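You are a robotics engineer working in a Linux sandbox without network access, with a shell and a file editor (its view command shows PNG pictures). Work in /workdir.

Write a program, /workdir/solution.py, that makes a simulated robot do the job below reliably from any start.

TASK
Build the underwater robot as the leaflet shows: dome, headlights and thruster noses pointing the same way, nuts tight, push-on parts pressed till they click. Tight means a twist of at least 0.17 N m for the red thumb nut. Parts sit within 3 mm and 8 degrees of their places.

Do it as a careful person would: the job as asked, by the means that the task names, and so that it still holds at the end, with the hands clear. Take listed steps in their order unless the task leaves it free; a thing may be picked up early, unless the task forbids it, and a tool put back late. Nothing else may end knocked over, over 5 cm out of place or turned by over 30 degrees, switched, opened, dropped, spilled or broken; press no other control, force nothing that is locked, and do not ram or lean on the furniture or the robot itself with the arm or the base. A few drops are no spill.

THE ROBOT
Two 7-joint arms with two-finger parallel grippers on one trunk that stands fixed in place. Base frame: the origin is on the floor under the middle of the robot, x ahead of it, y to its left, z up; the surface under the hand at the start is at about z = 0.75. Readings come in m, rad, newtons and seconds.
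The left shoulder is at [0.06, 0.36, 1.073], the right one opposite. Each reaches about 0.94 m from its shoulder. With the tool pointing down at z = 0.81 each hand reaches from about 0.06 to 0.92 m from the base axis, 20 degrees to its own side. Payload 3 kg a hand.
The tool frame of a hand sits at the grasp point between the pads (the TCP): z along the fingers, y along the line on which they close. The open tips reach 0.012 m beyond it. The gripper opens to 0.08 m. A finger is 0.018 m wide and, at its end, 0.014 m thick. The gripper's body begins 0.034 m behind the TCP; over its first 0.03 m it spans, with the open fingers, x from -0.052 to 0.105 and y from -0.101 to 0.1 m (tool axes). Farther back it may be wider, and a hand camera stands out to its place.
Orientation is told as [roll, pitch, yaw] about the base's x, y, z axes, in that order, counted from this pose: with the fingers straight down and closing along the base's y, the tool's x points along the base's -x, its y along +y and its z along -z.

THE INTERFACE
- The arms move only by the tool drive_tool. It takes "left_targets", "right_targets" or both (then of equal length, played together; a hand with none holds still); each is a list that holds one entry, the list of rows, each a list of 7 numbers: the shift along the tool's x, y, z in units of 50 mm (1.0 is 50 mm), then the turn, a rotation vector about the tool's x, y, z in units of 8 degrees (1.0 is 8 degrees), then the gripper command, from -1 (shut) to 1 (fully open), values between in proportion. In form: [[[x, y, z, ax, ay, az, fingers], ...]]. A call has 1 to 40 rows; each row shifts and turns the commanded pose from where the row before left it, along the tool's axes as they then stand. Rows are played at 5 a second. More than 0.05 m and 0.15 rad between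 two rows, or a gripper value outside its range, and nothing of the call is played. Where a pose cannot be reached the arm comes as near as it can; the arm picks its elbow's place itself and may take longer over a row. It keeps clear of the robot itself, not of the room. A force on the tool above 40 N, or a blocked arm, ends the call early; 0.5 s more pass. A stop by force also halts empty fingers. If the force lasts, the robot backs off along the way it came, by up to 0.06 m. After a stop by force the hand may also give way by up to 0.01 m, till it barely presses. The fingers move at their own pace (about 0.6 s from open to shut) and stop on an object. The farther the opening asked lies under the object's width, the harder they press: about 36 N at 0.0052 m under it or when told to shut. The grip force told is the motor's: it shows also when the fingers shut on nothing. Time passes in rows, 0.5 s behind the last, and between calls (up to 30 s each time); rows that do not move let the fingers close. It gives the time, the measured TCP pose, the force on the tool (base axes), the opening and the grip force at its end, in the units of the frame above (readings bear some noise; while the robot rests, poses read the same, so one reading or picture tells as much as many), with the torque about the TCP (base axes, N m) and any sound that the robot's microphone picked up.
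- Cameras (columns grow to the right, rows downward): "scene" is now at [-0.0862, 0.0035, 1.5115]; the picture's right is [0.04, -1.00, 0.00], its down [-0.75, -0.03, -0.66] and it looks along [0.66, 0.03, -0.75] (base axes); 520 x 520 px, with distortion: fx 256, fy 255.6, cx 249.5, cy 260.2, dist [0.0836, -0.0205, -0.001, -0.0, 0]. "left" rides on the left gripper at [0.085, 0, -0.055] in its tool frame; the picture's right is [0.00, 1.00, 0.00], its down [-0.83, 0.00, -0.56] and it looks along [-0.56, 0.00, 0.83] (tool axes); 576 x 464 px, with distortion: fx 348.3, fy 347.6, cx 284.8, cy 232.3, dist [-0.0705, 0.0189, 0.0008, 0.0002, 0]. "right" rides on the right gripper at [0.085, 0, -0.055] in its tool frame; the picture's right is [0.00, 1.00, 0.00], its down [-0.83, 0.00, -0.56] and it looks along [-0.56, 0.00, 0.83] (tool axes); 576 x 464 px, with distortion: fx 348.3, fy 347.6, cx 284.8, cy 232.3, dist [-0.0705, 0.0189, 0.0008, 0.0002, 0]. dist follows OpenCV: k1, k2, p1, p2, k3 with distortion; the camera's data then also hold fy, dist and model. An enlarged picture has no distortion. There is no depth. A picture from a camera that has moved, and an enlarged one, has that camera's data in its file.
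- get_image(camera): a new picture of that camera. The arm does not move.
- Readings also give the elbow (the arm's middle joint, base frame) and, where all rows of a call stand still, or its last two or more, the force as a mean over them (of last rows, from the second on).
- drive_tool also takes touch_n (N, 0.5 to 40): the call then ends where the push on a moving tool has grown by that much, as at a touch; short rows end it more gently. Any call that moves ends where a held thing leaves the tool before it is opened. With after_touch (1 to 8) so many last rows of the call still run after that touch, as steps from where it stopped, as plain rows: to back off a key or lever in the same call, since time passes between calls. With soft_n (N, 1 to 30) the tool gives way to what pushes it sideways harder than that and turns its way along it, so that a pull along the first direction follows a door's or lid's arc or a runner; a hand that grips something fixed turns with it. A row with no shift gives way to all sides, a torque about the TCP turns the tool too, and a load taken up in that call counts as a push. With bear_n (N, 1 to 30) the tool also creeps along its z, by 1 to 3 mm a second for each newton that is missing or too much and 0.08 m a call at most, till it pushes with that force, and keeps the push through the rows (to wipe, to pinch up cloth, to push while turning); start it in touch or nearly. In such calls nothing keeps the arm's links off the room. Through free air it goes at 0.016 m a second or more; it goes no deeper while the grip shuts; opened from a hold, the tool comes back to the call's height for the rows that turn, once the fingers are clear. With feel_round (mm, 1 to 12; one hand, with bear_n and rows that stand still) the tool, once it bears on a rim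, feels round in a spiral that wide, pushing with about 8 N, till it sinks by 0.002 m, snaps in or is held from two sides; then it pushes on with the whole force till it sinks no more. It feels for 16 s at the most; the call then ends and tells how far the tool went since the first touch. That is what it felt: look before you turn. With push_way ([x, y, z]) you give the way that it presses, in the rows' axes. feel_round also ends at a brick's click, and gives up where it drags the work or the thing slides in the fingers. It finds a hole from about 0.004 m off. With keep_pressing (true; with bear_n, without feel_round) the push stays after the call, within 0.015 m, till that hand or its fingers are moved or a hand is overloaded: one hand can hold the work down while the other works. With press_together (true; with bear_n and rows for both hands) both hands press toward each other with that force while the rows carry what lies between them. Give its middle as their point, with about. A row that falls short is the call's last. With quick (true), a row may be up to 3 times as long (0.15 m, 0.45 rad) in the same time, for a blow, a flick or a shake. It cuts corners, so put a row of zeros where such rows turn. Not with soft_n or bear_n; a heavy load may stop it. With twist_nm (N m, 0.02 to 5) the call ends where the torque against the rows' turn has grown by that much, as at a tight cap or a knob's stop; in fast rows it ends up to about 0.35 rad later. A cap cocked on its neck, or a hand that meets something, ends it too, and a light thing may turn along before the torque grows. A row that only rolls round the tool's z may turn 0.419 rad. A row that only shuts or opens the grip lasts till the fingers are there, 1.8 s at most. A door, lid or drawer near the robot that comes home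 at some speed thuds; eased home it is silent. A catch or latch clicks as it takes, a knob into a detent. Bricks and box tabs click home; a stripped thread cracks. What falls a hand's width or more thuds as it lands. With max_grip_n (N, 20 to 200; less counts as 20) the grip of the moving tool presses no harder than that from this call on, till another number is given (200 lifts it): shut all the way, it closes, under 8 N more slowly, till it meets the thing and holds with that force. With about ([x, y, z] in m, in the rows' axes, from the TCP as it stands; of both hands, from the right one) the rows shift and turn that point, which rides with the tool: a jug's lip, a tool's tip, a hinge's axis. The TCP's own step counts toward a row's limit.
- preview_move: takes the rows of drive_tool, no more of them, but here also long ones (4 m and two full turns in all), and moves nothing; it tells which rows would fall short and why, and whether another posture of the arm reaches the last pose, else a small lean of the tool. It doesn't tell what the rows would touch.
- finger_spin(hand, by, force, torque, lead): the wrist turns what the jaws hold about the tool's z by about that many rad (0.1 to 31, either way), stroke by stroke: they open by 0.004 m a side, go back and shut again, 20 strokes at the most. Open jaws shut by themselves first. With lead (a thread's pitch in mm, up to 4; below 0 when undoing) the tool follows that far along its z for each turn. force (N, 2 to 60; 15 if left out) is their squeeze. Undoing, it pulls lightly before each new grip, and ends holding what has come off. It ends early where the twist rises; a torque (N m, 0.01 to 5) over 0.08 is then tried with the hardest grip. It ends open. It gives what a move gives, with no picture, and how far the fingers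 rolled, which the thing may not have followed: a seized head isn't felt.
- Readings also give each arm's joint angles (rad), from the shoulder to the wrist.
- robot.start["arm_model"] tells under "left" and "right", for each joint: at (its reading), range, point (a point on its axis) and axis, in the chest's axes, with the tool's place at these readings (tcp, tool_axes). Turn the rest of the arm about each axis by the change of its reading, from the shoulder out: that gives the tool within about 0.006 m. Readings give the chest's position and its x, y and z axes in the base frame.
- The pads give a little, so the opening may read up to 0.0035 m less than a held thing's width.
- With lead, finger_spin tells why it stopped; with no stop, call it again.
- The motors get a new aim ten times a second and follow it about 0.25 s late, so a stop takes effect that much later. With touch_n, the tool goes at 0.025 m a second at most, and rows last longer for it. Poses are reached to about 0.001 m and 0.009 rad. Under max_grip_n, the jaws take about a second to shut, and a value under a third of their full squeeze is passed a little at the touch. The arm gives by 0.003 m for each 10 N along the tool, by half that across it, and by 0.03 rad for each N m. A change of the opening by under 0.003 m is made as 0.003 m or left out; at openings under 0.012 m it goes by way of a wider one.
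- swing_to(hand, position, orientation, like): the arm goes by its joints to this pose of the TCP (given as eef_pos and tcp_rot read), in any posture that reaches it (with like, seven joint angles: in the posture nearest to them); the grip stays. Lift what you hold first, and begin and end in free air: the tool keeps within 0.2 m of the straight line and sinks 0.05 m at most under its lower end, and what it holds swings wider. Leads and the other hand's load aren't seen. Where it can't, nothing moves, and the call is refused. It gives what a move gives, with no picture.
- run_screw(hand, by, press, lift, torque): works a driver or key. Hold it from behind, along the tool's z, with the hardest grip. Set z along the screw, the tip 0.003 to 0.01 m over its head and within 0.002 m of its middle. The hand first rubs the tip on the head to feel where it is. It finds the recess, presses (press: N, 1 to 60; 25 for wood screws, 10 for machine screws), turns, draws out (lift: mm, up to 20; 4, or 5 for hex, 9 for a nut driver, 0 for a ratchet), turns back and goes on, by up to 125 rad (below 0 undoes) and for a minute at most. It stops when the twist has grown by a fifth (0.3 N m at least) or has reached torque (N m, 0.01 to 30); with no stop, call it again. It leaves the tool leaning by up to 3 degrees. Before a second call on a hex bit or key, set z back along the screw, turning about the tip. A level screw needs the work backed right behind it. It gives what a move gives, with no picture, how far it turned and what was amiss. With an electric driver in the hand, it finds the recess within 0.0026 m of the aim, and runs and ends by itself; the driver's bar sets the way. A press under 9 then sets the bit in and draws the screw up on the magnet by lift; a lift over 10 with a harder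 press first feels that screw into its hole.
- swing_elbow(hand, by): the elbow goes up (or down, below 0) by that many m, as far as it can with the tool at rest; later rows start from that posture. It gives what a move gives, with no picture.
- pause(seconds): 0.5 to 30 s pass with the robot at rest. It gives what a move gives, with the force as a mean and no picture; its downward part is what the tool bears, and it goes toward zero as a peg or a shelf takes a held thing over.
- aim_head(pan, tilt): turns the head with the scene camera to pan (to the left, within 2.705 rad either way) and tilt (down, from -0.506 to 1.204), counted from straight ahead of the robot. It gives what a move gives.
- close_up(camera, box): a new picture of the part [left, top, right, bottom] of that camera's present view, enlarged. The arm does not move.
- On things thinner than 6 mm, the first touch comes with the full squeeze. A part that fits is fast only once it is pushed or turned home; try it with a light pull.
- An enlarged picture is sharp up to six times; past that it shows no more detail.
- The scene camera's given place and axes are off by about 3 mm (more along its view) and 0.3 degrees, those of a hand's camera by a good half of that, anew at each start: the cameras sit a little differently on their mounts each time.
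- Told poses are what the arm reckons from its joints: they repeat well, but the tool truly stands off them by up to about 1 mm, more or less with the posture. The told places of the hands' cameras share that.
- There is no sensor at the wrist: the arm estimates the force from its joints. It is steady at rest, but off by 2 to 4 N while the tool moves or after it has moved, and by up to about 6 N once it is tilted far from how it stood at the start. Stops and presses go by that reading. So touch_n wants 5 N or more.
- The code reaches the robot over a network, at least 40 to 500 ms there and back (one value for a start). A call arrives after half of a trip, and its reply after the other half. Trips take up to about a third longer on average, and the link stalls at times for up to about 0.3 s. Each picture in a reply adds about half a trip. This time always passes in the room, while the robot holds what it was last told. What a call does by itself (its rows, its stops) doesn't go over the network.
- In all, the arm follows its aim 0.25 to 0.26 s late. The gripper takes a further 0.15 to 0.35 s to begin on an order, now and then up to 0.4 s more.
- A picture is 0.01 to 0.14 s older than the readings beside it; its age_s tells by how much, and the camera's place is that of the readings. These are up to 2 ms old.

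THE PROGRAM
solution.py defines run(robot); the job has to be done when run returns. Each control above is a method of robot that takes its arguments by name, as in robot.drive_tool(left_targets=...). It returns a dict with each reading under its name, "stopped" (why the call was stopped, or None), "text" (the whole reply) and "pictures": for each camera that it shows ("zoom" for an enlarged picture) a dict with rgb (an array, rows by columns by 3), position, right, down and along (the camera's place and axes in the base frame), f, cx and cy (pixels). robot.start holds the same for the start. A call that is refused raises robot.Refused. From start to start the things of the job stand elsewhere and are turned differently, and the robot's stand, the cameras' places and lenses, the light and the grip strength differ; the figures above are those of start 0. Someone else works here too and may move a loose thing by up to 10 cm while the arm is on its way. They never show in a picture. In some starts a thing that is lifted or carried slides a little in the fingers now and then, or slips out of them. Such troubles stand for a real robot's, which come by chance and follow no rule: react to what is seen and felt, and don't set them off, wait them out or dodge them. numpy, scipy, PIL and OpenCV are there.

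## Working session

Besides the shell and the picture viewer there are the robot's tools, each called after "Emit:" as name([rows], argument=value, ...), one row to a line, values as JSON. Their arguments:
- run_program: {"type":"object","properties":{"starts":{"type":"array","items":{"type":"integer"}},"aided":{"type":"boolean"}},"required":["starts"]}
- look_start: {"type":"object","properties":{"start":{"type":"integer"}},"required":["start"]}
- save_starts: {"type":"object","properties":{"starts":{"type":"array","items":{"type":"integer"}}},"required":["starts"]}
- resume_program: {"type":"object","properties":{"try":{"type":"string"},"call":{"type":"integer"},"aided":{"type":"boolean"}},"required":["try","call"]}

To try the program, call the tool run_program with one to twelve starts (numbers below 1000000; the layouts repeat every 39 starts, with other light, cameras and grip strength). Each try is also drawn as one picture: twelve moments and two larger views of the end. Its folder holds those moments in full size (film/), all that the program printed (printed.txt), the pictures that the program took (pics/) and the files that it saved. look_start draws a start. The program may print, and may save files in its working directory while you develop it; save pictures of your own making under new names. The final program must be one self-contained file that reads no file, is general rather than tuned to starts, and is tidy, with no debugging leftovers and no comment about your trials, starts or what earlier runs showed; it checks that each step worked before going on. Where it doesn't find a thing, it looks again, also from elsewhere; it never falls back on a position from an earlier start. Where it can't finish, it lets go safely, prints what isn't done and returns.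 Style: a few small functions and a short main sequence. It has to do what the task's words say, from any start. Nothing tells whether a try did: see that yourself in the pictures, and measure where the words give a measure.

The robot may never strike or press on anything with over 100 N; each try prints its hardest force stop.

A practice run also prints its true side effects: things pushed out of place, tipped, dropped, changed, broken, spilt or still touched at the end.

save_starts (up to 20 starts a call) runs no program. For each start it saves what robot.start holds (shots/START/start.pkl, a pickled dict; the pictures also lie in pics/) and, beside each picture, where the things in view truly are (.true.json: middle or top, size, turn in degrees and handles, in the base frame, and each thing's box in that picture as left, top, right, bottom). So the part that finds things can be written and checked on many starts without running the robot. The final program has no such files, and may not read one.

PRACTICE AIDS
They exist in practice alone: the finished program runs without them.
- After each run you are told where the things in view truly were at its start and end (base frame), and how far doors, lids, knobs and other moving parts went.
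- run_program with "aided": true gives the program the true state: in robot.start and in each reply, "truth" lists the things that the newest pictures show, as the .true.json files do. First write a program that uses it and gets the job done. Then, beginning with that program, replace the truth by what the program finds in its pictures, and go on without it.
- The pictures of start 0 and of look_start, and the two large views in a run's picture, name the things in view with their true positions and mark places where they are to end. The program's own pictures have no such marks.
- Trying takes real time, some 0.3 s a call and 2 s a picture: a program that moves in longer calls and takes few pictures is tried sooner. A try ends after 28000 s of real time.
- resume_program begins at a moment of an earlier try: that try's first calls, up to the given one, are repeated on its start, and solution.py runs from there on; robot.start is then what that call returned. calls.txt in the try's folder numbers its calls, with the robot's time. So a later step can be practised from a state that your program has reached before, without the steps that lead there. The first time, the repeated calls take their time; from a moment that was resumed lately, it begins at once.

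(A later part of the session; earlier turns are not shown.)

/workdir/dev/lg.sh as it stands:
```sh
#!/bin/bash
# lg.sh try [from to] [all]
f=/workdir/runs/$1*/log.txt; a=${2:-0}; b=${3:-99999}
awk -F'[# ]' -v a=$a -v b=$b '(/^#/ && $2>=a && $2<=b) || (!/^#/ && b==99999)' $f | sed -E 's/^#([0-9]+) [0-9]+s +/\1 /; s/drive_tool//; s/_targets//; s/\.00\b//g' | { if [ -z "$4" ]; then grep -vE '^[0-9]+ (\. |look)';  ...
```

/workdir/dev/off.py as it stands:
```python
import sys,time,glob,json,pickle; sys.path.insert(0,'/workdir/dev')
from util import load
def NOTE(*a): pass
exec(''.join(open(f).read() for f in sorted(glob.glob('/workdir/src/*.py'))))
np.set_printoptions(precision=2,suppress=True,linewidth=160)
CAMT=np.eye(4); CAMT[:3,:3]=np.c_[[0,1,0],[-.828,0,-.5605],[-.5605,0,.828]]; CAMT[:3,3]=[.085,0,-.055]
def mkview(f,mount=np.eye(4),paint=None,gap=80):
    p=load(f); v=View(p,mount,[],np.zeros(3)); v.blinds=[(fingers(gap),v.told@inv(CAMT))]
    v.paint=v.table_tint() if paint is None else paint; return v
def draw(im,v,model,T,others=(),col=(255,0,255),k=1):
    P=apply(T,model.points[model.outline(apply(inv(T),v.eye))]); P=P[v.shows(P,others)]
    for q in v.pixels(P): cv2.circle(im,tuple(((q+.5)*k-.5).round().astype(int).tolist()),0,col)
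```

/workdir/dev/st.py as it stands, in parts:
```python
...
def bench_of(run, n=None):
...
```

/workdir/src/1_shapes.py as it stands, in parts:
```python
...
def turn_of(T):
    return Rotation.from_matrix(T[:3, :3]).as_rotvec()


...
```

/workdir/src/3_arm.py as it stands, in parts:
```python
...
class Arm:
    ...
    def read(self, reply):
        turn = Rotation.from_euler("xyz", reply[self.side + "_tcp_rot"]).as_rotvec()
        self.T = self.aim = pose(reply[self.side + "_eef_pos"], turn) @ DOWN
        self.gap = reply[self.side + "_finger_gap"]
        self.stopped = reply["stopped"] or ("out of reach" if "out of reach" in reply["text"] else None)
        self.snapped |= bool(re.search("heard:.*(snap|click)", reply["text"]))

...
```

View /workdir/runs/020_start0/film.png

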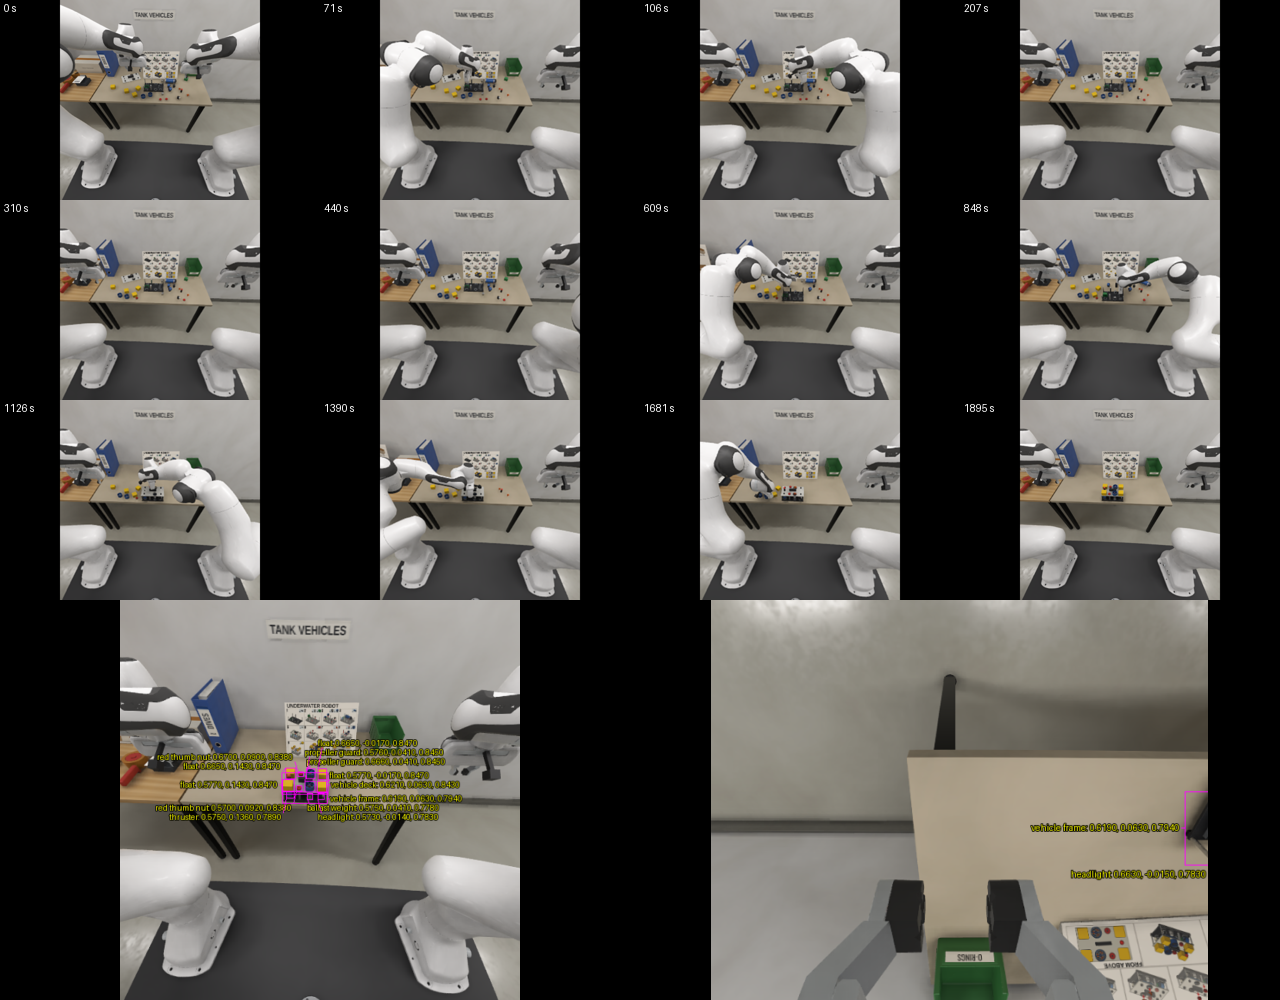

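```bash
cd /workdir; dev/lg.sh 020_start4 0 135 | head -70; echo; W=330 dev/lg.sh 020_start15 325 360 all
```

```text
0 > overview
16 > calibrate
19 seen thruster [596.76 -10.69 750] moved [-1.92 4.81 -0] 177.89 score 0.74
19 seen thumb nut [613.48 -83.62 750] moved [-1.83 5.15 -0] 0 score 0.93
19 seen ballast weight [775.27 -95.63 750] moved [-0.37 0.89 -0] -0 score 0.43
19 seen ballast weight [875.23 -2.14 750] moved [-2.58 5.70 -0] -0 score 0.93
19 seen frame [776.55 58.54 750] moved [-1.67 4.49 -0] 0.23 score 0.75
22 seen propeller guard [648.69 71.58 750] moved [-0.31 0.69 0] 0.04 score 0.42
22 seen float [710.82 244.22 750] moved [-2.32 -3.18 -0] -1.18 score 0.95
22 seen beacon [719.42 -128.82 750] moved [-2.61 4.21 -0] -0 score 0.81
22 seen ballast weight [773.08 -90.55 750] moved [-2.56 5.97 -0] -0 score 0.93
22 seen frame [776.02 56.42 750] moved [-0.53 -2.12 -0] -0.01 score 0.72
25 seen propeller guard [648.90 70.93 750] moved [-0.10 0.04 -0] -15.61 score 0.45
25 seen float [636.18 233.21 750] moved [-0.17 -3.54 -0] 2.21 score 0.96
25 seen frame [777.60 55.82 750] moved [1.58 -0.60 -0] -0.10 score 0.75
25 > calibrate
30 seen propeller guard [649.34 66.17 750] moved [0.44 -4.76 -0] 15.25 score 0.81
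30 seen thumb nut [613.45 -87.67 750] moved [-0.03 -4.05 0] 0 score 0.94
30 seen frame [776.66 56.24 750] moved [-1.34 -1.47 -0] -0.10 score 0.64
33 seen thruster [775.89 -162.48 750] moved [-1.63 4.27 -0] 1.26 score 0.69
33 seen thumb nut [703.93 -175.45 750] moved [-1.32 4.23 -0] 0 score 0.95
33 seen ballast weight [875.08 -7.10 750] moved [1.11 -2.47 -0] 0 score 0.34
33 seen frame [777.92 55.07 750] moved [1.26 -1.16 -0] 0.08 score 0.66
36 seen ballast weight [875.84 -8.30 750] moved [1.87 -3.66 -0] 0 score 0.93
36 seen frame [778.42 53.49 750] moved [0.50 -1.58 -0] 0.29 score 0.74
36 > prepare
36 > move_aside thruster@[597.74 -15.69 750]53.39
36 > take thruster@[597.74 -15.69 750]53.39 right cost 0.3 tilt 0 w 36 to [592.94 -317.77 750] lean 0
39 seen thruster [596.87 -15.65 750] moved [-0.88 0.04 -0] -178.65 score 0.89
39 TROUBLE the thruster stands otherwise than it seemed
39 > prepare
39 > move_aside thruster@[596.87 -15.65 750]-125.26
39 > take thruster@[596.87 -15.65 750]-125.26 right cost 0.9 tilt 0 w 26 to [583.13 -298.56 750] lean 0
42 seen thruster [596.79 -15.51 750] moved [-0.07 0.14 -0] -0.22 score 0.90
45 > put_down thruster@[596.79 -15.51 750]-125.48 right cost 0.9 tilt 0 w 26 to [583.13 -298.56 750] lean 0
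48 fit thruster moved [0.35 0.01 -0.05] [-0 -0 -0.02] share 0.86
48 fit thruster moved [0.36 -1.46 -0.51] [-1.94 -0 0.07] share 0.99
54 seen thruster [583.99 -300.11 750] moved [0.86 -1.56 -0] -0.60 score 0.89
54 > prepare
54 > move_aside thumb nut@[613.66 -89.83 750]0
54 > take thumb nut@[613.66 -89.83 750]0 left cost 0.3 tilt 0 w 24 to [580 -120 750] lean 0
59 seen thumb nut [613.99 -87.41 750] moved [0.33 2.42 0] -0 score 0.87
62 > put_down thumb nut@[613.99 -87.41 750]0 left cost 0.3 tilt 0 w 24 to [580 -120 750] lean 0
65 fit thumb nut moved [-0.11 -0.27 0.18] [-0 -0 0.01] share 0.96
65 fit thumb nut moved [0.71 0.51 1.09] [1.20 -1.19 -0.01] share 0.98
71 seen thumb nut [579.70 -120.28 750] moved [-0.30 -0.28 0] -0 score 0.88
71 > prepare
71 > move_aside propeller guard@[649.69 66.21 750]18.12
71 > take propeller guard@[649.69 66.21 750]18.12 left cost 0.5 tilt 0 w 46 to [655 315 750] lean 0
74 seen propeller guard [669.85 159.52 750] moved [1.25 2.40 0] 0.27 score 0.64
74 seen propeller guard [649.68 69.31 750] moved [-0.02 3.10 -0] 0.51 score 0.92
77 > put_down propeller guard@[649.68 69.31 750]18.64 left cost 0.5 tilt 0 w 46 to [655 315 750] lean 0
80 fit propeller guard moved [0.81 0.59 -0.14] [-0 -0 0.25] share 0.77
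80 fit propeller guard moved [1.16 -0.05 -0.72] [-1.12 -0.65 0.19] share 0.89
86 seen propeller guard [654.79 315.01 750] moved [-0.21 0.01 0] 0.56 score 0.90
86 > prepare
86 > move_aside propeller guard@[669.85 159.52 750]21.83
86 > take propeller guard@[669.85 159.52 750]21.83 left cost 1.3 tilt 0 w 46 to [715 360 750] lean 0
89 seen propeller guard [667.97 160.56 750] moved [-1.87 1.04 0] -0.02 score 0.90
92 > put_down propeller guard@[667.97 160.56 750]21.81 left cost 1.3 tilt 0 w 46 to [715 360 750] lean 0
95 fit propeller guard moved [0.40 0.65 -0.06] [-0 -0 0.08] share 0.89
95 fit propeller guard moved [-0.22 1.09 -0] [0.65 1.11 -0.05] share 0.92
101 seen propeller guard [715.41 360.59 750] moved [0.41 0.59 -0] -0.07 score 0.90
101 > prepare
101 > bring_frame
101 > take frame@[778.03 54.91 750]-91.36 right cost 0.0 tilt 0 w 13 to [640 40 750] lean 0
106 seen frame [777.85 54.92 750] moved [-0.18 0.01 -0] -0.11 score 0.87
115 seen frame [639.85 40.30 750] moved [0.14 0.21 0] 0.07 score 0.86
115 > prepare
115 > install ballast weight[22 45]

325 fit deck moved [0.02 0.65 0.80] [0 -0 -0.11] share 0.95
325 fit deck moved [-0.01 0.06 -0.06] [0.11 -0.02 -0] share 0.96
325 verify deck [-0.01 0.06 -0.06] [0.11 -0.02 -0] 0.96
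325 > install thumb nut[-28 50]
325 > take thumb nut@[578.97 181.57 750]0 right cost 1.2 tilt 0 w 24 to [719.54 30.20 830.99] lean 0
326 .  {'left': 16} [429.10 449.50 1080.40] [0 -0.11 -0.06] gap 74.90 F [1.10 -2 -1.80] q [0.40 -0.63 -0.58 2.56 -0.36 1.16 0.07]  
327 . swing_to {'hand': 'left', 'position': [0.43, 0.45, 1.08], 'orientation': [0, 0, 0], 'like': [0.1, -0.3, 0.1, 2.4, 0, 1.0, 0.2]} [430 449.70 1080.10] [0 0 -0.17] gap 74.90 F [-1.40 -1.80 -2.60] q [-0.08 -0.53 -0.15 2.57 -0.08 1.10 -0.17]  
328 .  {'right': 21} [574.30 181.90 815.60] [0.11 0.17 75.40] gap 32.30 F [-0.30 -0.70 0.50] q [0.53 1 0.41 1.26 -0.42 0.97 -0.30]  
330 seen thumb nut [579.83 180.05 750] moved [0.87 -1.52 0] -0 score 0.86
331 .  {'right': 2} [579.90 180.30 803] [0.11 0.23 74.89] gap 32.30 F [0.30 -0.60 1.80] q [0.53 1.03 0.41 1.24 -0.42 0.96 -0.31]  
332 .  {'right': 1, 'touch_n': 8} [580.10 180.30 767] [0.11 0.23 74.89] gap 32.30 F [0.10 0.30 1] q [0.55 1.10 0.39 1.20 -0.43 0.92 -0.30]  
333 .  {'right': 1} [580 180.20 767] [0.11 0.23 74.89] gap 23.40 F [0.10 0.40 0.90] q [0.55 1.10 0.39 1.20 -0.43 0.92 -0.30]  
333 > insert thumb nut@[579.83 180.05 750]0 deck@[669.77 1.78 826.99]-89.52
334 .  {'right': 20} [719.60 31 866.70] [0.11 0.29 60.50] gap 23.40 F [-1 1.60 -1.10] q [0.31 0.98 0.37 1.13 -0.35 1.09 -0.37]  
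336 fit deck moved [2.06 0.64 0.77] [-0 0 0.13] share 0.88
336 fit thumb nut moved [1.37 -0.38 -0.03] [-0 -0 -0] share 0.96
336 fit thumb nut moved [1.31 -1.06 0.34] [-1.73 0.47 0.02] share 1
337 .  {'right': 1} [718.90 28.70 867.60] [0.11 0.29 60.50] gap 23.40 F [-0.80 1.90 -1.20] q [0.30 0.98 0.37 1.14 -0.35 1.09 -0.37]  
339 fit deck moved [-0.28 0.07 0.01] [-0 0 -0.01] share 0.88
339 fit thumb nut moved [0.20 0.09 0.08] [0 0 0.05] share 0.99
339 fit thumb nut moved [0.03 -0.92 0.83] [-2.13 0.58 -0] share 0.99
340 .  {'right': 2} [719.10 29.20 860.60] [0.11 0.29 60.50] gap 23.40 F [-1.20 1.80 -1.10] q [0.30 0.99 0.36 1.14 -0.35 1.08 -0.37]  
342 .  {'right': 10, 'touch_n': 8} [719.10 28.90 854.10] [0 0.29 60.50] gap 23.10 F [-1 1 -0.70] q [0.30 0.99 0.36 1.14 -0.35 1.07 -0.37] STOP row 9 (right hand): the force on the tool changed by as much as was asked 
342 insert thumb nut off [0.26 -0.38 5.38]
343 . finger_spin {'hand': 'right', 'by': 31, 'torque': 0.25, 'lead': 1.0} [718.60 28.60 850.80] [0.11 0.69 -70.30] gap 37.30 F [0.50 1.10 0.70] q [0.62 0.96 -0.14 1.17 0.15 1.02 1.69]  fingers rolled: 17.977 | strokes: 7
343 spun 2.52 850.80
344 .  {'right': 1} [719.60 29.20 850.80] [-0.11 0 -70.30] gap 22.80 F [-2.90 0.50 0.60] q [0.63 0.97 -0.15 1.15 0.14 1.03 1.70]  
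345 . finger_spin {'hand': 'right', 'by': 31, 'torque': 0.25, 'lead': 1.0} [719.40 28.80 872.50] [-0.80 0.11 99.01] gap 79.90 F [-0.90 0.30 1.70] q [0.33 0.95 0.33 1.17 -0.31 1.06 -1.06] STOP n the tool changed by as much as was asked fingers rolled: 9.599 | strokes: 4
345 spun 0.99 872.50
346 .  {'right': 5} [719.40 29.10 859.50] [-0.40 0.29 98.89] gap 0 F [-5.50 -1.60 16.30] q [0.33 0.98 0.32 1.15 -0.31 1.06 -1.06]  
347 . finger_spin {'hand': 'right', 'by': 31, 'torque': 0.25, 'lead': 1.0} [718.20 28.30 859.40] [0.11 0.29 99.01] gap 0 F [-0.30 -0.50 1.10] q [0.33 0.97 0.32 1.15 -0.31 1.06 -1.06] STOP e shut, and hold nothing fingers rolled: 0.0 | strokes: 0
347 spun 0.99 859.40
348 .  {'right': 3} [720.70 29.50 859.40] [-0.23 -0.17 98.78] gap 0 F [-6.20 -2.40 14.50] q [0.33 0.98 0.32 1.14 -0.30 1.06 -1.06]  
349 . finger_spin {'hand': 'right', 'by': 31, 'torque': 0.25, 'lead': 1.0} [719.40 28.80 859.80] [0 -0.23 98.89] gap 0 F [0.40 -0.60 0.90] q [0.33 0.98 0.33 1.15 -0.30 1.06 -1.06] STOP e shut, and hold nothing fingers rolled: 0.0 | strokes: 0
349 spun 0.99 859.80
350 .  {'right': 3} [720.70 29.50 859.40] [-0.17 0.29 98.84] gap 0 F [-5.40 -1.80 13.80] q [0.33 0.98 0.32 1.13 -0.31 1.07 -1.06]  
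351 . finger_spin {'hand': 'right', 'by': 31, 'torque': 0.25, 'lead': 1.0} [718.90 28.90 859.40] [0 0.29 98.89] gap 0 F [0.90 -0.80 0.80] q [0.33 0.98 0.32 1.15 -0.31 1.06 -1.06] STOP e shut, and hold nothing fingers rolled: 0.0 | strokes: 0
351 spun 0.99 859.40
352 .  {'right': 3} [720.10 29.30 859.50] [-0.17 0.40 98.78] gap 0 F [-5.60 -2.10 13.40] q [0.33 0.98 0.32 1.14 -0.31 1.06 -1.06]  
353 . finger_spin {'hand': 'right', 'by': 31, 'torque': 0.25, 'lead': 1.0} [718.80 28.60 859.60] [0.17 0.40 98.84] gap 0 F [0.30 -1.20 0.20] q [0.33 0.98 0.32 1.14 -0.31 1.07 -1.06] STOP e shut, and hold nothing fingers rolled: 0.0 | strokes: 0
353 spun 0.99 859.60
354 .  {'right': 3} [720.10 28.70 859.30] [0 0 98.61] gap 0 F [-6 -4.20 14] q [0.33 0.98 0.32 1.14 -0.30 1.06 -1.06]  
354 TROUBLE a thumb nut does not get tight
354 > move_aside thumb nut@[720.37 28.09 837.16]-14.34 lean 0
354 > take thumb nut@[720.37 28.09 837.16]-14.34 lean 0 left cost 1.0 tilt 0 w 24 to [790 165 750] lean 0
355 .  {'right': 18} [429.80 -450.60 1079.70] [0.17 0.11 0.17] gap 0 F [-0.60 2.50 1.30] q [-0.24 -0.52 0 2.56 0 1.10 -0.25]  
356 . swing_to {'hand': 'right', 'position': [0.43, -0.45, 1.08], 'orientation': [0, 0, 0], 'like': [-0.1, -0.3, -0.1, 2.4, 0, 1.0, -0.2]} [430.30 -450.40 1079.70] [0.17 0.11 0.17] gap 0 F [-0.50 2.40 1.10] q [-0.24 -0.52 0 2.56 0 1.10 -0.25]  
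357 .  {'left': 22} [720.40 29.80 904.50] [0.11 -0.11 -134.30] gap 32.30 F [0.60 -2.50 -1.40] q [0.33 0.78 0.18 1.35 -0.14 1.03 -1.81]  
359 seen thumb nut [720.66 28.76 837.16] moved [0.29 0.67 0] -0 score 0.07
359 TROUBLE a thumb nut is not where it was
359 > overview
360 .  {'left': 22} [430.60 449.70 1079.60] [0.17 -0.29 -0.11] gap 32.30 F [-0.20 -1.60 -0.90] q [-0.07 -0.53 -0.16 2.57 -0.09 1.10 -0.16]  
```

```bash
cd /workdir; dev/lg.sh 020_start5 150 290 | head -90; W=300 dev/lg.sh 020_start5 168 182 all
```

```text
158 seen frame [651.94 21.37 750] moved [2.52 1.04 0] 0.86 score 0.73
158 > prepare
158 > install ballast weight[22 45]
158 > take ballast weight@[793.71 -94.04 750]0 right cost 1.2 tilt 0 w 24 to [697.24 -0.01 764] lean 0
163 seen ballast weight [797.22 -87.76 750] moved [3.51 6.27 0] -0 score 0.89
163 seen ballast weight [773.12 -156.82 750] moved [-2.40 0.98 0] -0 score 0.84
166 > insert ballast weight@[797.22 -87.76 750]-0 frame@[651.94 21.37 750]-89.21
169 fit frame moved [-0.25 0.76 0.36] [0 0 -0.32] share 0.51
169 fit ballast weight moved [0.08 -0.34 -0] [-0 0 -0] share 0.36
169 fit ballast weight moved [-0.65 -0.58 3.70] [0.18 -0.66 -0.01] share 0.96
172 fit frame moved [0.94 -0.16 1.67] [-0 0 0.73] share 0.52
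172 fit ballast weight moved [-0.28 -0.17 -0.21] [0 0 0] share 0.95
172 fit ballast weight moved [-0.20 -0.13 -0.40] [-0.01 0.03 -0] share 0.95
175 insert ballast weight off [0.29 -0.97 8.78]
177 felt [-3.53 0.56 6.67]
177 TROUBLE the ballast weight does not go into its seat
178 > put_down ballast weight@[694.96 0.40 788]106.22 right cost 0.6 tilt 1 w 23 to [625 -360 750] lean 0
181 fit ballast weight moved [-0.05 -0.17 -0.06] [0 0 0.02] share 0.86
181 fit ballast weight moved [0.18 -0.05 -0.17] [0.11 -0.39 0.01] share 0.86
187 seen thruster [713.54 -353.28 750] moved [0.44 3.40 0] -0.53 score 0.89
187 seen ballast weight [626.30 -358.55 750] moved [1.30 1.45 0] -0 score 0.93
187 > install ballast weight[22 45]
187 > take ballast weight@[626.30 -358.55 750]76.22 right cost 1.3 tilt 0 w 24 to [697.99 -0.36 766.03] lean 0
190 seen ballast weight [628.06 -359.45 750] moved [1.76 -0.89 0] -0 score 0.91
193 > insert ballast weight@[628.06 -359.45 750]76.22 frame@[652.54 20.69 752.03]-88.81
196 fit frame moved [-0.14 0.40 1.19] [-0 -0 -0.41] share 0.54
196 fit ballast weight moved [0.10 0.10 0.03] [-0 -0 0.01] share 0.43
196 fit ballast weight moved [-0.31 0.53 2.89] [-0.12 -0.47 -0.02] share 0.98
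199 fit frame moved [0.33 0.06 -0.33] [-0 -0 0.05] share 0.53
199 fit ballast weight moved [-0.16 -0.01 -0.08] [-0 0 -0.01] share 0.95
199 fit ballast weight moved [-0.34 0.08 0.01] [-0.01 -0.03 -0.03] share 0.97
202 insert ballast weight off [0.21 -0.17 7.82]
204 felt [-4.61 1.51 5.71]
204 TROUBLE the ballast weight does not go into its seat
205 > put_down ballast weight@[694.40 1.27 787.71]135.78 right cost 0.6 tilt 1 w 23 to [640 -360 750] lean 0
208 fit ballast weight moved [0.02 0.05 0] [0 -0 0] share 0.66
208 fit ballast weight moved [-0.67 0.16 0.12] [0.87 3.30 0.03] share 0.84
214 seen ballast weight [641.34 -358.70 750] moved [1.34 1.30 0] -0 score 0.88
214 > install ballast weight[22 45]
214 > take ballast weight@[641.34 -358.70 750]105.78 right cost 1.4 tilt 0 w 24 to [698.31 -0.83 766.89] lean 0
217 seen ballast weight [641.90 -359.45 750] moved [0.55 -0.75 0] -0 score 0.91
220 > insert ballast weight@[641.90 -359.45 750]105.78 frame@[653 20.51 752.89]-89.17
223 fit frame moved [0.29 0.08 1.06] [-0 -0 -0.13] share 0.49
223 fit ballast weight moved [0.06 0.02 0.02] [0 -0 -0.01] share 0.38
223 fit ballast weight moved [0.35 0.13 3.02] [-0.19 -0.33 -0.02] share 0.98
226 insert ballast weight off [-0.27 -0.31 6.97]
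228 felt [-3.78 1.59 4.47]
228 TROUBLE the ballast weight does not go into its seat
229 > put_down ballast weight@[694.48 0.27 787.92]150.79 right cost 3.8 tilt 0 w 23 to [655 -165 750] lean 0
232 fit ballast weight moved [-0.40 -0.11 -0.19] [0 -0 0.01] share 0.84
232 fit ballast weight moved [-0.35 -0.07 -0.23] [-0.16 -0.28 -0] share 0.87
238 seen ballast weight [654.99 -163.92 750] moved [-0.01 1.08 0] 0 score 0.88
238 > install ballast weight[22 45]
238 > take ballast weight@[773.12 -156.82 750]-0 right cost 1.5 tilt 0 w 24 to [698.35 -1.22 767.95] lean 0
241 seen thumb nut [746.63 -209.97 750] moved [-0.66 -2.08 -0] 0 score 0.39
241 seen ballast weight [773.85 -155.99 750] moved [0.74 0.83 0] 0 score 0.87
244 > insert ballast weight@[773.85 -155.99 750]-0 frame@[653.08 20.23 753.95]-89.30
248 fit frame moved [-0.04 0.02 -0.05] [-0 -0 -0.01] share 0.46
248 fit ballast weight moved [0.04 -0.08 0.03] [0 0 -0.02] share 0.45
248 fit ballast weight moved [-0.99 0.10 3.16] [0 -0.57 -0.01] share 0.96
251 fit frame moved [0.65 0.17 -0.26] [-0 -0 -0.01] share 0.53
251 fit ballast weight moved [-0.13 -0.38 -0.06] [0 -0 0.02] share 0.96
251 fit ballast weight moved [-0.28 -0.33 0.07] [0 -0.23 0] share 0.96
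254 insert ballast weight off [-0.45 -1.05 6.97]
256 felt [2.29 1.86 4.27]
256 TROUBLE the ballast weight does not go into its seat
257 > put_down ballast weight@[701.33 0.12 787.41]120.33 right cost 0.6 tilt 0 w 23 to [580 -315 750] lean 0
260 fit ballast weight moved [0.23 0.55 0.15] [-0 0 -0.04] share 0.89
260 fit ballast weight moved [0.36 0.56 0.30] [-0 -0.34 -0.04] share 0.89
266 seen ballast weight [580.54 -313.88 750] moved [0.54 1.12 0] -0 score 0.92
266 > install ballast weight[22 45]
266 > take ballast weight@[654.99 -163.92 750]150.79 right cost 1.6 tilt 0 w 24 to [698.54 -1.84 767.64] lean 0
269 seen ballast weight [653.53 -166.19 750] moved [-1.47 -2.27 0] 0 score 0.93
272 > insert ballast weight@[653.53 -166.19 750]150.79 frame@[653.28 19.62 753.64]-89.31
275 fit frame moved [1.23 1.85 -1.90] [0 -0 1.56] share 0.75
275 fit ballast weight moved [0.14 0.11 0.08] [0 -0 -0.01] share 0.55
275 fit ballast weight moved [-1.55 -0.70 2.81] [0.26 -0.45 -0.02] share 0.99
278 fit frame moved [-0.04 -0.07 -0.30] [0 0 0.06] share 0.73
278 fit ballast weight moved [-0.08 -0.04 -0.06] [-0 -0 -0.02] share 0.97
278 fit ballast weight moved [-0.06 -0 -0.06] [0.08 -0.14 -0.03] share 0.98
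281 insert ballast weight off [0.68 -0.52 1.43]
286 fit frame moved [0.09 0.47 0] [0 -0 0.01] share 0.80
286 fit ballast weight moved [0.07 -0.72 1.73] [-0.09 -0.37 -0.03] share 0.88
286 verify ballast weight [0.07 -0.72 1.73] [-0.09 -0.37 -0.03] 0.88
286 > install ballast weight[22 -45]
286 > take ballast weight@[580.54 -313.88 750]120.33 right cost 1.0 tilt 0 w 24 to [611.47 -5.43 765.44] lean 0
289 seen ballast weight [583.85 -315.09 750] moved [3.31 -1.20 0] -0 score 0.88
169 fit frame moved [-0.25 0.76 0.36] [0 0 -0.32] share 0.51
169 fit ballast weight moved [0.08 -0.34 -0] [-0 0 -0] share 0.36
169 fit ballast weight moved [-0.65 -0.58 3.70] [0.18 -0.66 -0.01] share 0.96
170 .  {'right': 1} [697.40 1.40 806.60] [-0.23 0.69 121.01] gap 23.20 F [-1.70 0.10 0.80] q [0.13 1 0.53 1.35 -0.57 0.94 -1.31]  
172 fit frame moved [0.94 -0.16 1.67] [-0 0 0.73] share 0.52
172 fit ballast weight moved [-0.28 -0.17 -0.21] [0 0 0] share 0.95
172 fit ballast weight moved [-0.20 -0.13 -0.40] [-0.01 0.03 -0] share 0.95
173 .  {'right': 2} [697.60 1.40 801.20] [-0.11 0.69 121.47] gap 23.20 F [-1.30 -0.90 1.80] q [0.13 1.01 0.53 1.35 -0.58 0.93 -1.32]  
175 .  {'right': 10, 'touch_n': 8} [697.90 1.40 797.70] [-0.57 0.80 121.47] gap 23.20 F [-0.60 -0.50 1.90] q [0.13 1.01 0.52 1.35 -0.58 0.92 -1.32] STOP row 7 (right hand): the force on the tool changed by as much as was asked 
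175 insert ballast weight off [0.29 -0.97 8.78]
176 .  {'right': 5, 'bear_n': 10, 'push_way': [-0.013999542671148509, 0.009998853366506206, 0.9998520069172006], 'feel_round': 3} [694.10 1.70 790.10] [0 0.40 121.52] gap 23.20 F [-1.60 0.50 3.50] q [0.14 1.02 0.52 1.36 -0.57 0.91 -1.32] STOP row 5 (right hand): it sank and bears again, or is held f
177 .  {'right': 1, 'touch_n': 5} [693.80 1.40 795.60] [0 0.40 121.52] gap 23.20 F [-0.80 0 -1.80] q [0.13 1.01 0.52 1.36 -0.57 0.92 -1.32]  
177 felt [-3.53 0.56 6.67]
177 TROUBLE the ballast weight does not go into its seat
178 .  {'right': 4, 'touch_n': 10} [694.30 1.60 810.90] [0 0.40 121.52] gap 23.20 F [-1.30 -0.10 -2.10] q [0.13 0.98 0.53 1.37 -0.56 0.94 -1.32]  
178 > put_down ballast weight@[694.96 0.40 788]106.22 right cost 0.6 tilt 1 w 23 to [625 -360 750] lean 0
179 .  {'right': 28} [625.10 -358 788.10] [0.29 0.80 91.79] gap 23.20 F [-0.50 0.90 0] q [-0.41 0.59 0.39 2.12 -0.47 0.52 -1.27]  
181 fit ballast weight moved [-0.05 -0.17 -0.06] [0 0 0.02] share 0.86
181 fit ballast weight moved [0.18 -0.05 -0.17] [0.11 -0.39 0.01] share 0.86
182 .  {'right': 8, 'touch_n': 7} [625.80 -358.30 775.90] [-0.23 0.80 91.27] gap 23.20 F [-0.40 0.50 2.10] q [-0.40 0.61 0.37 2.11 -0.49 0.49 -1.25] STOP row 8 (right hand): the force on the tool changed by as much as was asked 
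```

```bash
cd /workdir; dev/lg.sh 020_start5 0 160 | head -90; python3 - <<'E'
exec(open('/workdir/dev/st.py').read())
for s in (0,4,5,14,15,17):
    b=bench_of(f'020_start{s}')
    for a in b.arms: print(s,a.side,a.mount[:3,3]/MM,np.degrees(turn_of(a.mount)))
E
```

```text
0 > overview
16 > calibrate
19 seen propeller guard [701.75 94.23 750] moved [3.48 -0.78 -0] -1.40 score 0.68
19 seen thruster [714.94 -73.94 750] moved [1.71 3.91 -0] 8.86 score 0.55
19 seen ballast weight [795.56 -82.24 750] moved [1.49 2.85 -0] -0 score 0.88
19 seen frame [825.08 89.84 750] moved [2.19 -0.97 -0] 0.28 score 0.63
22 seen frame [824.09 88.47 750] moved [-1 -1.36 -0] -0.22 score 0.63
25 seen float [758.54 310.13 750] moved [-2.78 -3.74 -0] 0.61 score 0.78
25 seen float [658.73 233.19 750] moved [-0.67 -4.86 -0] 1.18 score 0.77
25 seen frame [822.82 88.05 750] moved [-1.27 -0.42 0] 0.29 score 0.65
25 > calibrate
30 seen thruster [595.23 -66.15 750] moved [2.56 -2.16 -0] 176.77 score 0.86
30 seen thumb nut [704.61 27.87 750] moved [1.33 -2.79 0] 0 score 0.87
30 seen frame [827.87 90.01 750] moved [2.09 1.63 0] 0.02 score 0.75
33 seen propeller guard [702.58 89.06 750] moved [0.20 -4.80 -0] 0.37 score 0.89
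33 seen propeller guard [631.63 144.65 750] moved [-0.13 -4.77 -0] -8.32 score 0.90
33 seen thruster [713.75 -76.30 750] moved [0.03 -1.96 -0] -175.12 score 0.28
33 seen thumb nut [703.35 27.05 750] moved [-1.26 -0.82 0] 0 score 0.40
33 seen ballast weight [767.88 -151.94 750] moved [-1.03 -0.13 0] -0 score 0.09
33 seen ballast weight [799.53 -88.03 750] moved [3.97 -5.79 0] -0 score 0.51
33 seen frame [827.22 84.05 750] moved [-0.66 -5.96 0] 0.23 score 0.66
33 TROUBLE a ballast weight is not where it was
33 > overview
47 > calibrate
52 seen propeller guard [702.75 94.11 750] moved [0.16 5.04 -0] -0.45 score 0.86
52 seen propeller guard [632.05 149.77 750] moved [0.42 5.11 -0] 8.14 score 0.79
52 seen thruster [716.35 -76.91 750] moved [2.63 -2.57 -0] 1.59 score 0.66
52 seen frame [828.35 90.17 750] moved [1.13 6.11 0] -0.29 score 0.75
55 seen propeller guard [702.56 89.03 750] moved [-0.19 -5.08 -0] 0.29 score 0.88
55 seen propeller guard [631.56 144.66 750] moved [-0.50 -5.10 -0] -8.26 score 0.91
55 seen thruster [714.96 -78.27 750] moved [-1.38 -1.36 -0] 179.39 score 0.35
55 seen thumb nut [704.17 28.68 750] moved [-0.81 0.75 -0] -0 score 0.32
55 seen ballast weight [799.34 -92.97 750] moved [-0.20 -4.93 0] 0 score 0.96
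55 seen ballast weight [772 -154.29 750] moved [2.98 -2.54 -0] -0 score 0.35
55 seen frame [827.20 83.99 750] moved [-1.15 -6.18 0] 0.33 score 0.69
58 seen thruster [594.28 -67.71 750] moved [-1.33 -1.59 -0] 178.48 score 0.48
58 seen thruster [716.22 -78.76 750] moved [-0.13 -1.85 0] -4.01 score 0.20
58 seen thumb nut [702.37 26.18 750] moved [-2.62 -1.74 0] -0 score 0.40
58 seen thumb nut [747.04 -209.08 750] moved [-0.25 -1.19 0] 0 score 0.23
58 seen propeller [590.88 -179.36 750] moved [-0.46 -1.71 -0] -10.34 score 0.17
58 seen ballast weight [793.71 -94.04 750] moved [-5.63 -1.07 -0] 0 score 0.92
58 seen ballast weight [772.31 -156.46 750] moved [3.30 -4.70 -0] -0 score 0.46
58 seen frame [822.80 83.15 750] moved [-4.40 -0.84 0] -0.06 score 0.79
58 > prepare
58 > move_aside thruster@[594.28 -67.71 750]55.06
58 > take thruster@[594.28 -67.71 750]55.06 left cost 0.3 tilt 0 w 26 to [579.70 -243.44 750] lean 0
63 seen thruster [595.29 -66.06 750] moved [1.01 1.65 -0] -177.26 score 0.88
63 seen propeller [593.64 -180.24 750] moved [2.29 -2.58 -0] -0.98 score 0.86
63 TROUBLE the thruster stands otherwise than it seemed
63 > prepare
63 > move_aside thruster@[595.29 -66.06 750]-122.20
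63 > take thruster@[595.29 -66.06 750]-122.20 right cost 0.4 tilt 0 w 26 to [581.84 -252.08 750] lean 0
68 seen thruster [591.51 -66.15 750] moved [-3.78 -0.08 0] -0.91 score 0.88
68 seen propeller [590.57 -182.43 750] moved [-3.07 -2.19 0] 1.80 score 0.81
71 > put_down thruster@[591.51 -66.15 750]-123.11 right cost 0.4 tilt 0 w 26 to [581.84 -252.08 750] lean 0
74 fit thruster moved [-0.08 0.01 0.01] [-0 0 -0.16] share 0.55
74 fit thruster moved [0 0.10 2.36] [-0.04 0 -0.30] share 0.90
80 seen thruster [581.74 -251.31 750] moved [-0.10 0.78 0] 0.27 score 0.88
80 seen propeller [590.80 -178.74 750] moved [0.24 3.68 0] 0.57 score 0.86
80 > prepare
80 > move_aside propeller guard@[631.56 144.66 750]22.74
80 > take propeller guard@[631.56 144.66 750]22.74 left cost 0.2 tilt 0 w 46 to [595 195 750] lean 0
85 seen propeller guard [631.02 148.56 750] moved [-0.53 3.89 -0] -0.05 score 0.88
88 > put_down propeller guard@[631.02 148.56 750]22.69 left cost 0.2 tilt 0 w 46 to [595 195 750] lean 0
91 fit propeller guard moved [0.73 -0.40 -0.11] [-0 0 0.07] share 0.89
91 fit propeller guard moved [-0.07 -1.71 -0.95] [-0.90 0.52 -0.15] share 0.94
97 seen propeller guard [594.85 194 750] moved [-0.15 -1 -0] -0.07 score 0.84
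97 seen float [657.33 236.10 750] moved [-1.40 2.91 -0] -0.64 score 0.98
97 > prepare
97 > move_aside propeller guard@[702.56 89.03 750]33.67
97 > take propeller guard@[702.56 89.03 750]33.67 left cost 0.6 tilt 0 w 46 to [595 300 750] lean 0
100 seen propeller guard [701.56 93.10 750] moved [-1 4.07 -0] -0.08 score 0.82
103 > put_down propeller guard@[701.56 93.10 750]33.60 left cost 0.6 tilt 0 w 46 to [595 300 750] lean 0
106 fit propeller guard moved [0.63 -0.87 -0.18] [-0 -0 0.24] share 0.87
106 fit propeller guard moved [-0.87 -1.63 -1.17] [-0.45 0.77 0.19] share 0.92
112 seen propeller guard [595.44 299.56 750] moved [0.44 -0.44 -0] 0.59 score 0.85
112 > prepare
112 > move_aside thumb nut@[703.67 27.59 750]-0
112 > take thumb nut@[703.67 27.59 750]-0 right cost 1.6 tilt 0 w 24 to [625 -300 750] lean 0
117 seen thumb nut [700.66 29.05 750] moved [-3 1.46 0] -0 score 0.83
120 > put_down thumb nut@[700.66 29.05 750]-0 right cost 1.6 tilt 0 w 24 to [625 -300 750] lean 0
123 fit thumb nut moved [0.05 0.02 0] [0 -0 -0] share 0.15
123 fit thumb nut moved [0.01 -0.29 2.66] [1.15 0.31 0.01] share 0.92
129 seen thumb nut [626.13 -300.30 750] moved [1.13 -0.30 0] -0 score 0.81
129 > prepare
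129 > move_aside thruster@[716.35 -76.91 750]-69.58
129 > take thruster@[716.35 -76.91 750]-69.58 right cost 0.3 tilt 0 w 26 to [713.80 -356.77 750] lean 0
132 seen thruster [717.06 -81.45 750] moved [0.71 -4.54 0] 1.62 score 0.86
132 seen ballast weight [775.51 -157.79 750] moved [3.20 -1.33 0] 0 score 0.83
135 > put_down thruster@[717.06 -81.45 750]-67.97 right cost 0.3 tilt 0 w 26 to [713.80 -356.77 750] lean 0
0 right [ 0.32  0.62 -1.44] [-0.11  0.1   0.07]
0 left [0.32 0.23 0.89] [-0.21 -0.08 -0.05]
4 right [-0.64 -0.66 -3.89] [-0.14  0.    0.01]
4 left [ 1.2   0.76 -1.8 ] [-0.2   0.04 -0.  ]
5 right [ 3.    0.48 -1.12] [ 0.26 -0.31 -0.28]
5 left [-0.39  0.8  -5.  ] [-0.26 -0.06 -0.04]
14 right [ 1.14  0.8  -1.08] [-0.16  0.05  0.  ]
14 left [ 1.36 -0.47 -1.06] [ 0.09  0.03 -0.01]
15 right [0.3  0.62 0.11] [-0.15  0.12  0.06]
15 left [ 0.78 -0.2   0.7 ] [-0.09 -0.01 -0.03]
17 right [ 0.87 -1.44  1.55] [-0.21  0.17  0.09]
17 left [-0.73  1.25  1.36] [-0.17 -0.08 -0.03]
```

```bash
cd /workdir; ls runs/020_start5/pics | head -30; cat dev/util.py dev/mont.py; python3 - <<'E'
import cv2,glob
f=sorted(glob.glob('/workdir/runs/020_start5/pics/*_right.png'))
print(f[:5])
im=cv2.imread(f[1]); cv2.imwrite('/tmp/a.png',cv2.resize(im,None,fx=2,fy=2,interpolation=cv2.INTER_CUBIC))
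E
```

```text
000_left.json
000_left.png
000_right.json
000_right.png
000_scene.json
000_scene.png
006_right.json
006_right.png
010_right.json
010_right.png
017_left.json
017_left.png
021_left.json
021_left.png
025_left.json
025_left.png
029_left.json
029_left.png
033_left.json
033_left.png
040_right.json
040_right.png
044_right.json
044_right.png
048_right.json
048_right.png
051_right.json
051_right.png
059_left.json
059_left.png
import json,cv2,numpy as np,glob
from scipy.spatial.transform import Rotation as Rot
def load(f):
    p=json.load(open(f[:-4]+'.json'))
    p={k:(np.array(v,float) if isinstance(v,list) else v) for k,v in p.items()}
    p['rgb']=cv2.imread(f)[...,::-1].copy(); return p
def proj(p,P):
    d=np.array(P)-p['position']; z=d@p['along']; x=d@p['right']/z; y=d@p['down']/z
    k=p.get('dist',np.zeros(5)); r2=x*x+y*y; s=1+k[0]*r2+k[1]*r2*r2
    return np.stack([p['cx']+p['f']*x*s,p['cy']+p.get('fy',p['f'])*y*s],-1)
def rect(p,c,yaw,z,hx,hy,ppm,plane='xy',tick=10):
    """plane xy: at height z(mm); xz: at y=z, v is height"""
    u,v=np.meshgrid(np.arange(-hx*ppm,hx*ppm)/ppm,np.arange(hy*ppm,-hy*ppm,-1)/ppm)
    L={'xy':[u,v,0*u+z],'xz':[u,0*u+z,v+hy-5],'yz':[0*u+z,u,v+hy-5]}[plane]
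    P=np.stack(L,-1)/1000@Rot.from_euler('z',yaw,degrees=True).as_matrix().T+[c[0],c[1],0.75]
    q=proj(p,P).astype(np.float32); im=cv2.remap(p['rgb'][...,::-1],q[...,0],q[...,1],cv2.INTER_CUBIC)
    off=0 if plane=='xy' else hy-5
    o=im.copy()
    for a in range(-hx//tick*tick,hx+1,tick):
        x=int((a+hx)*ppm); cv2.line(o,(x,0),(x,o.shape[0]),(0,255,255),1); cv2.putText(im,str(a),(x+1,10),0,.33,(0,255,255))
    for a in range(-200,200,tick):
        y=int((hy-a+off)*ppm); cv2.line(o,(0,y),(o.shape[1],y),(0,255,255),1); cv2.putText(im,str(a),(0,y-1),0,.33,(0,255,255))
    return cv2.addWeighted(im,.8,o,.2,0)
def tri(obs,c,yaw):
    A=np.zeros((3,3));b=np.zeros(3)
    for p,u,v in obs:
        d=p['along']+p['right']*(u-p['cx'])/p['f']+p['down']*(v-p['cy'])/p['f'];d/=np.linalg.norm(d)
        M=np.eye(3)-np.outer(d,d);A+=M;b+=M@p['position']
    X=np.linalg.solve(A,b)
    return np.round((X-[c[0],c[1],0.75])@Rot.from_euler('z',yaw,degrees=True).as_matrix()*1000,1)
import sys,cv2,numpy as np
# mont.py out cols [rot] files...
out,cols=sys.argv[1],int(sys.argv[2]); fs=sys.argv[3:]; rot=False; sc=1.0
while fs[0]=='rot' or fs[0].startswith('s='):
    if fs[0]=='rot': rot=True
    else: sc=float(fs[0][2:])
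    fs=fs[1:]
ims=[]
for f in fs:
    im=cv2.imread(f)
    if rot: im=im[::-1,::-1].copy()
    if sc!=1: im=cv2.resize(im,None,fx=sc,fy=sc,interpolation=cv2.INTER_AREA if sc<1 else cv2.INTER_CUBIC)
    cv2.putText(im,f.split('/')[-1][:-4],(3,12),0,0.42,(0,255,255),1)
    ims.append(im)
h=max(i.shape[0] for i in ims);w=max(i.shape[1] for i in ims)
rows=(len(ims)+cols-1)//cols
M=np.zeros((rows*h,cols*w,3),np.uint8)
for k,i in enumerate(ims): M[k//cols*h:k//cols*h+i.shape[0],k%cols*w:k%cols*w+i.shape[1]]=i
cv2.imwrite(out,M)
['/workdir/runs/020_start5/pics/000_right.png', '/workdir/runs/020_start5/pics/006_right.png', '/workdir/runs/020_start5/pics/010_right.png', '/workdir/runs/020_start5/pics/040_right.png', '/workdir/runs/020_start5/pics/044_right.png']
```

View /tmp/a.png

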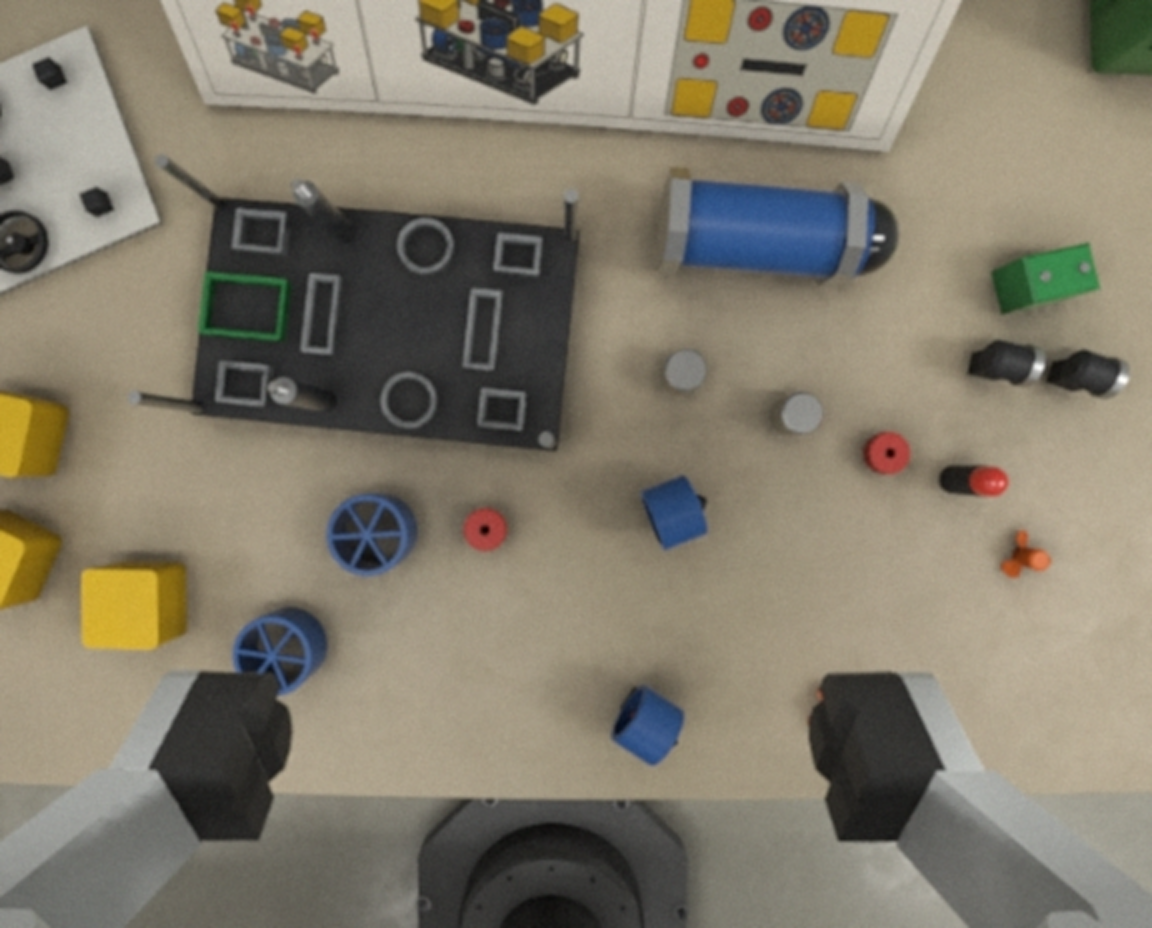

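```bash
cd /workdir; python3 - <<'E'
import cv2,glob,numpy as np
out=[]
for f in ['runs/020_start17/pics/010_right.png','runs/020_start0/pics/006_right.png','runs/020_start15/pics/021_left.png']:
    im=cv2.imread(f)
    c=im[320:464,40:170].astype(float); c=(255*(c/255)**0.55).astype(np.uint8)
    c=cv2.resize(c,None,fx=4,fy=4,interpolation=cv2.INTER_CUBIC)
    out.append(c)
cv2.imwrite('/tmp/a.png',np.hstack(out))
E
```

```text
(no output)
```

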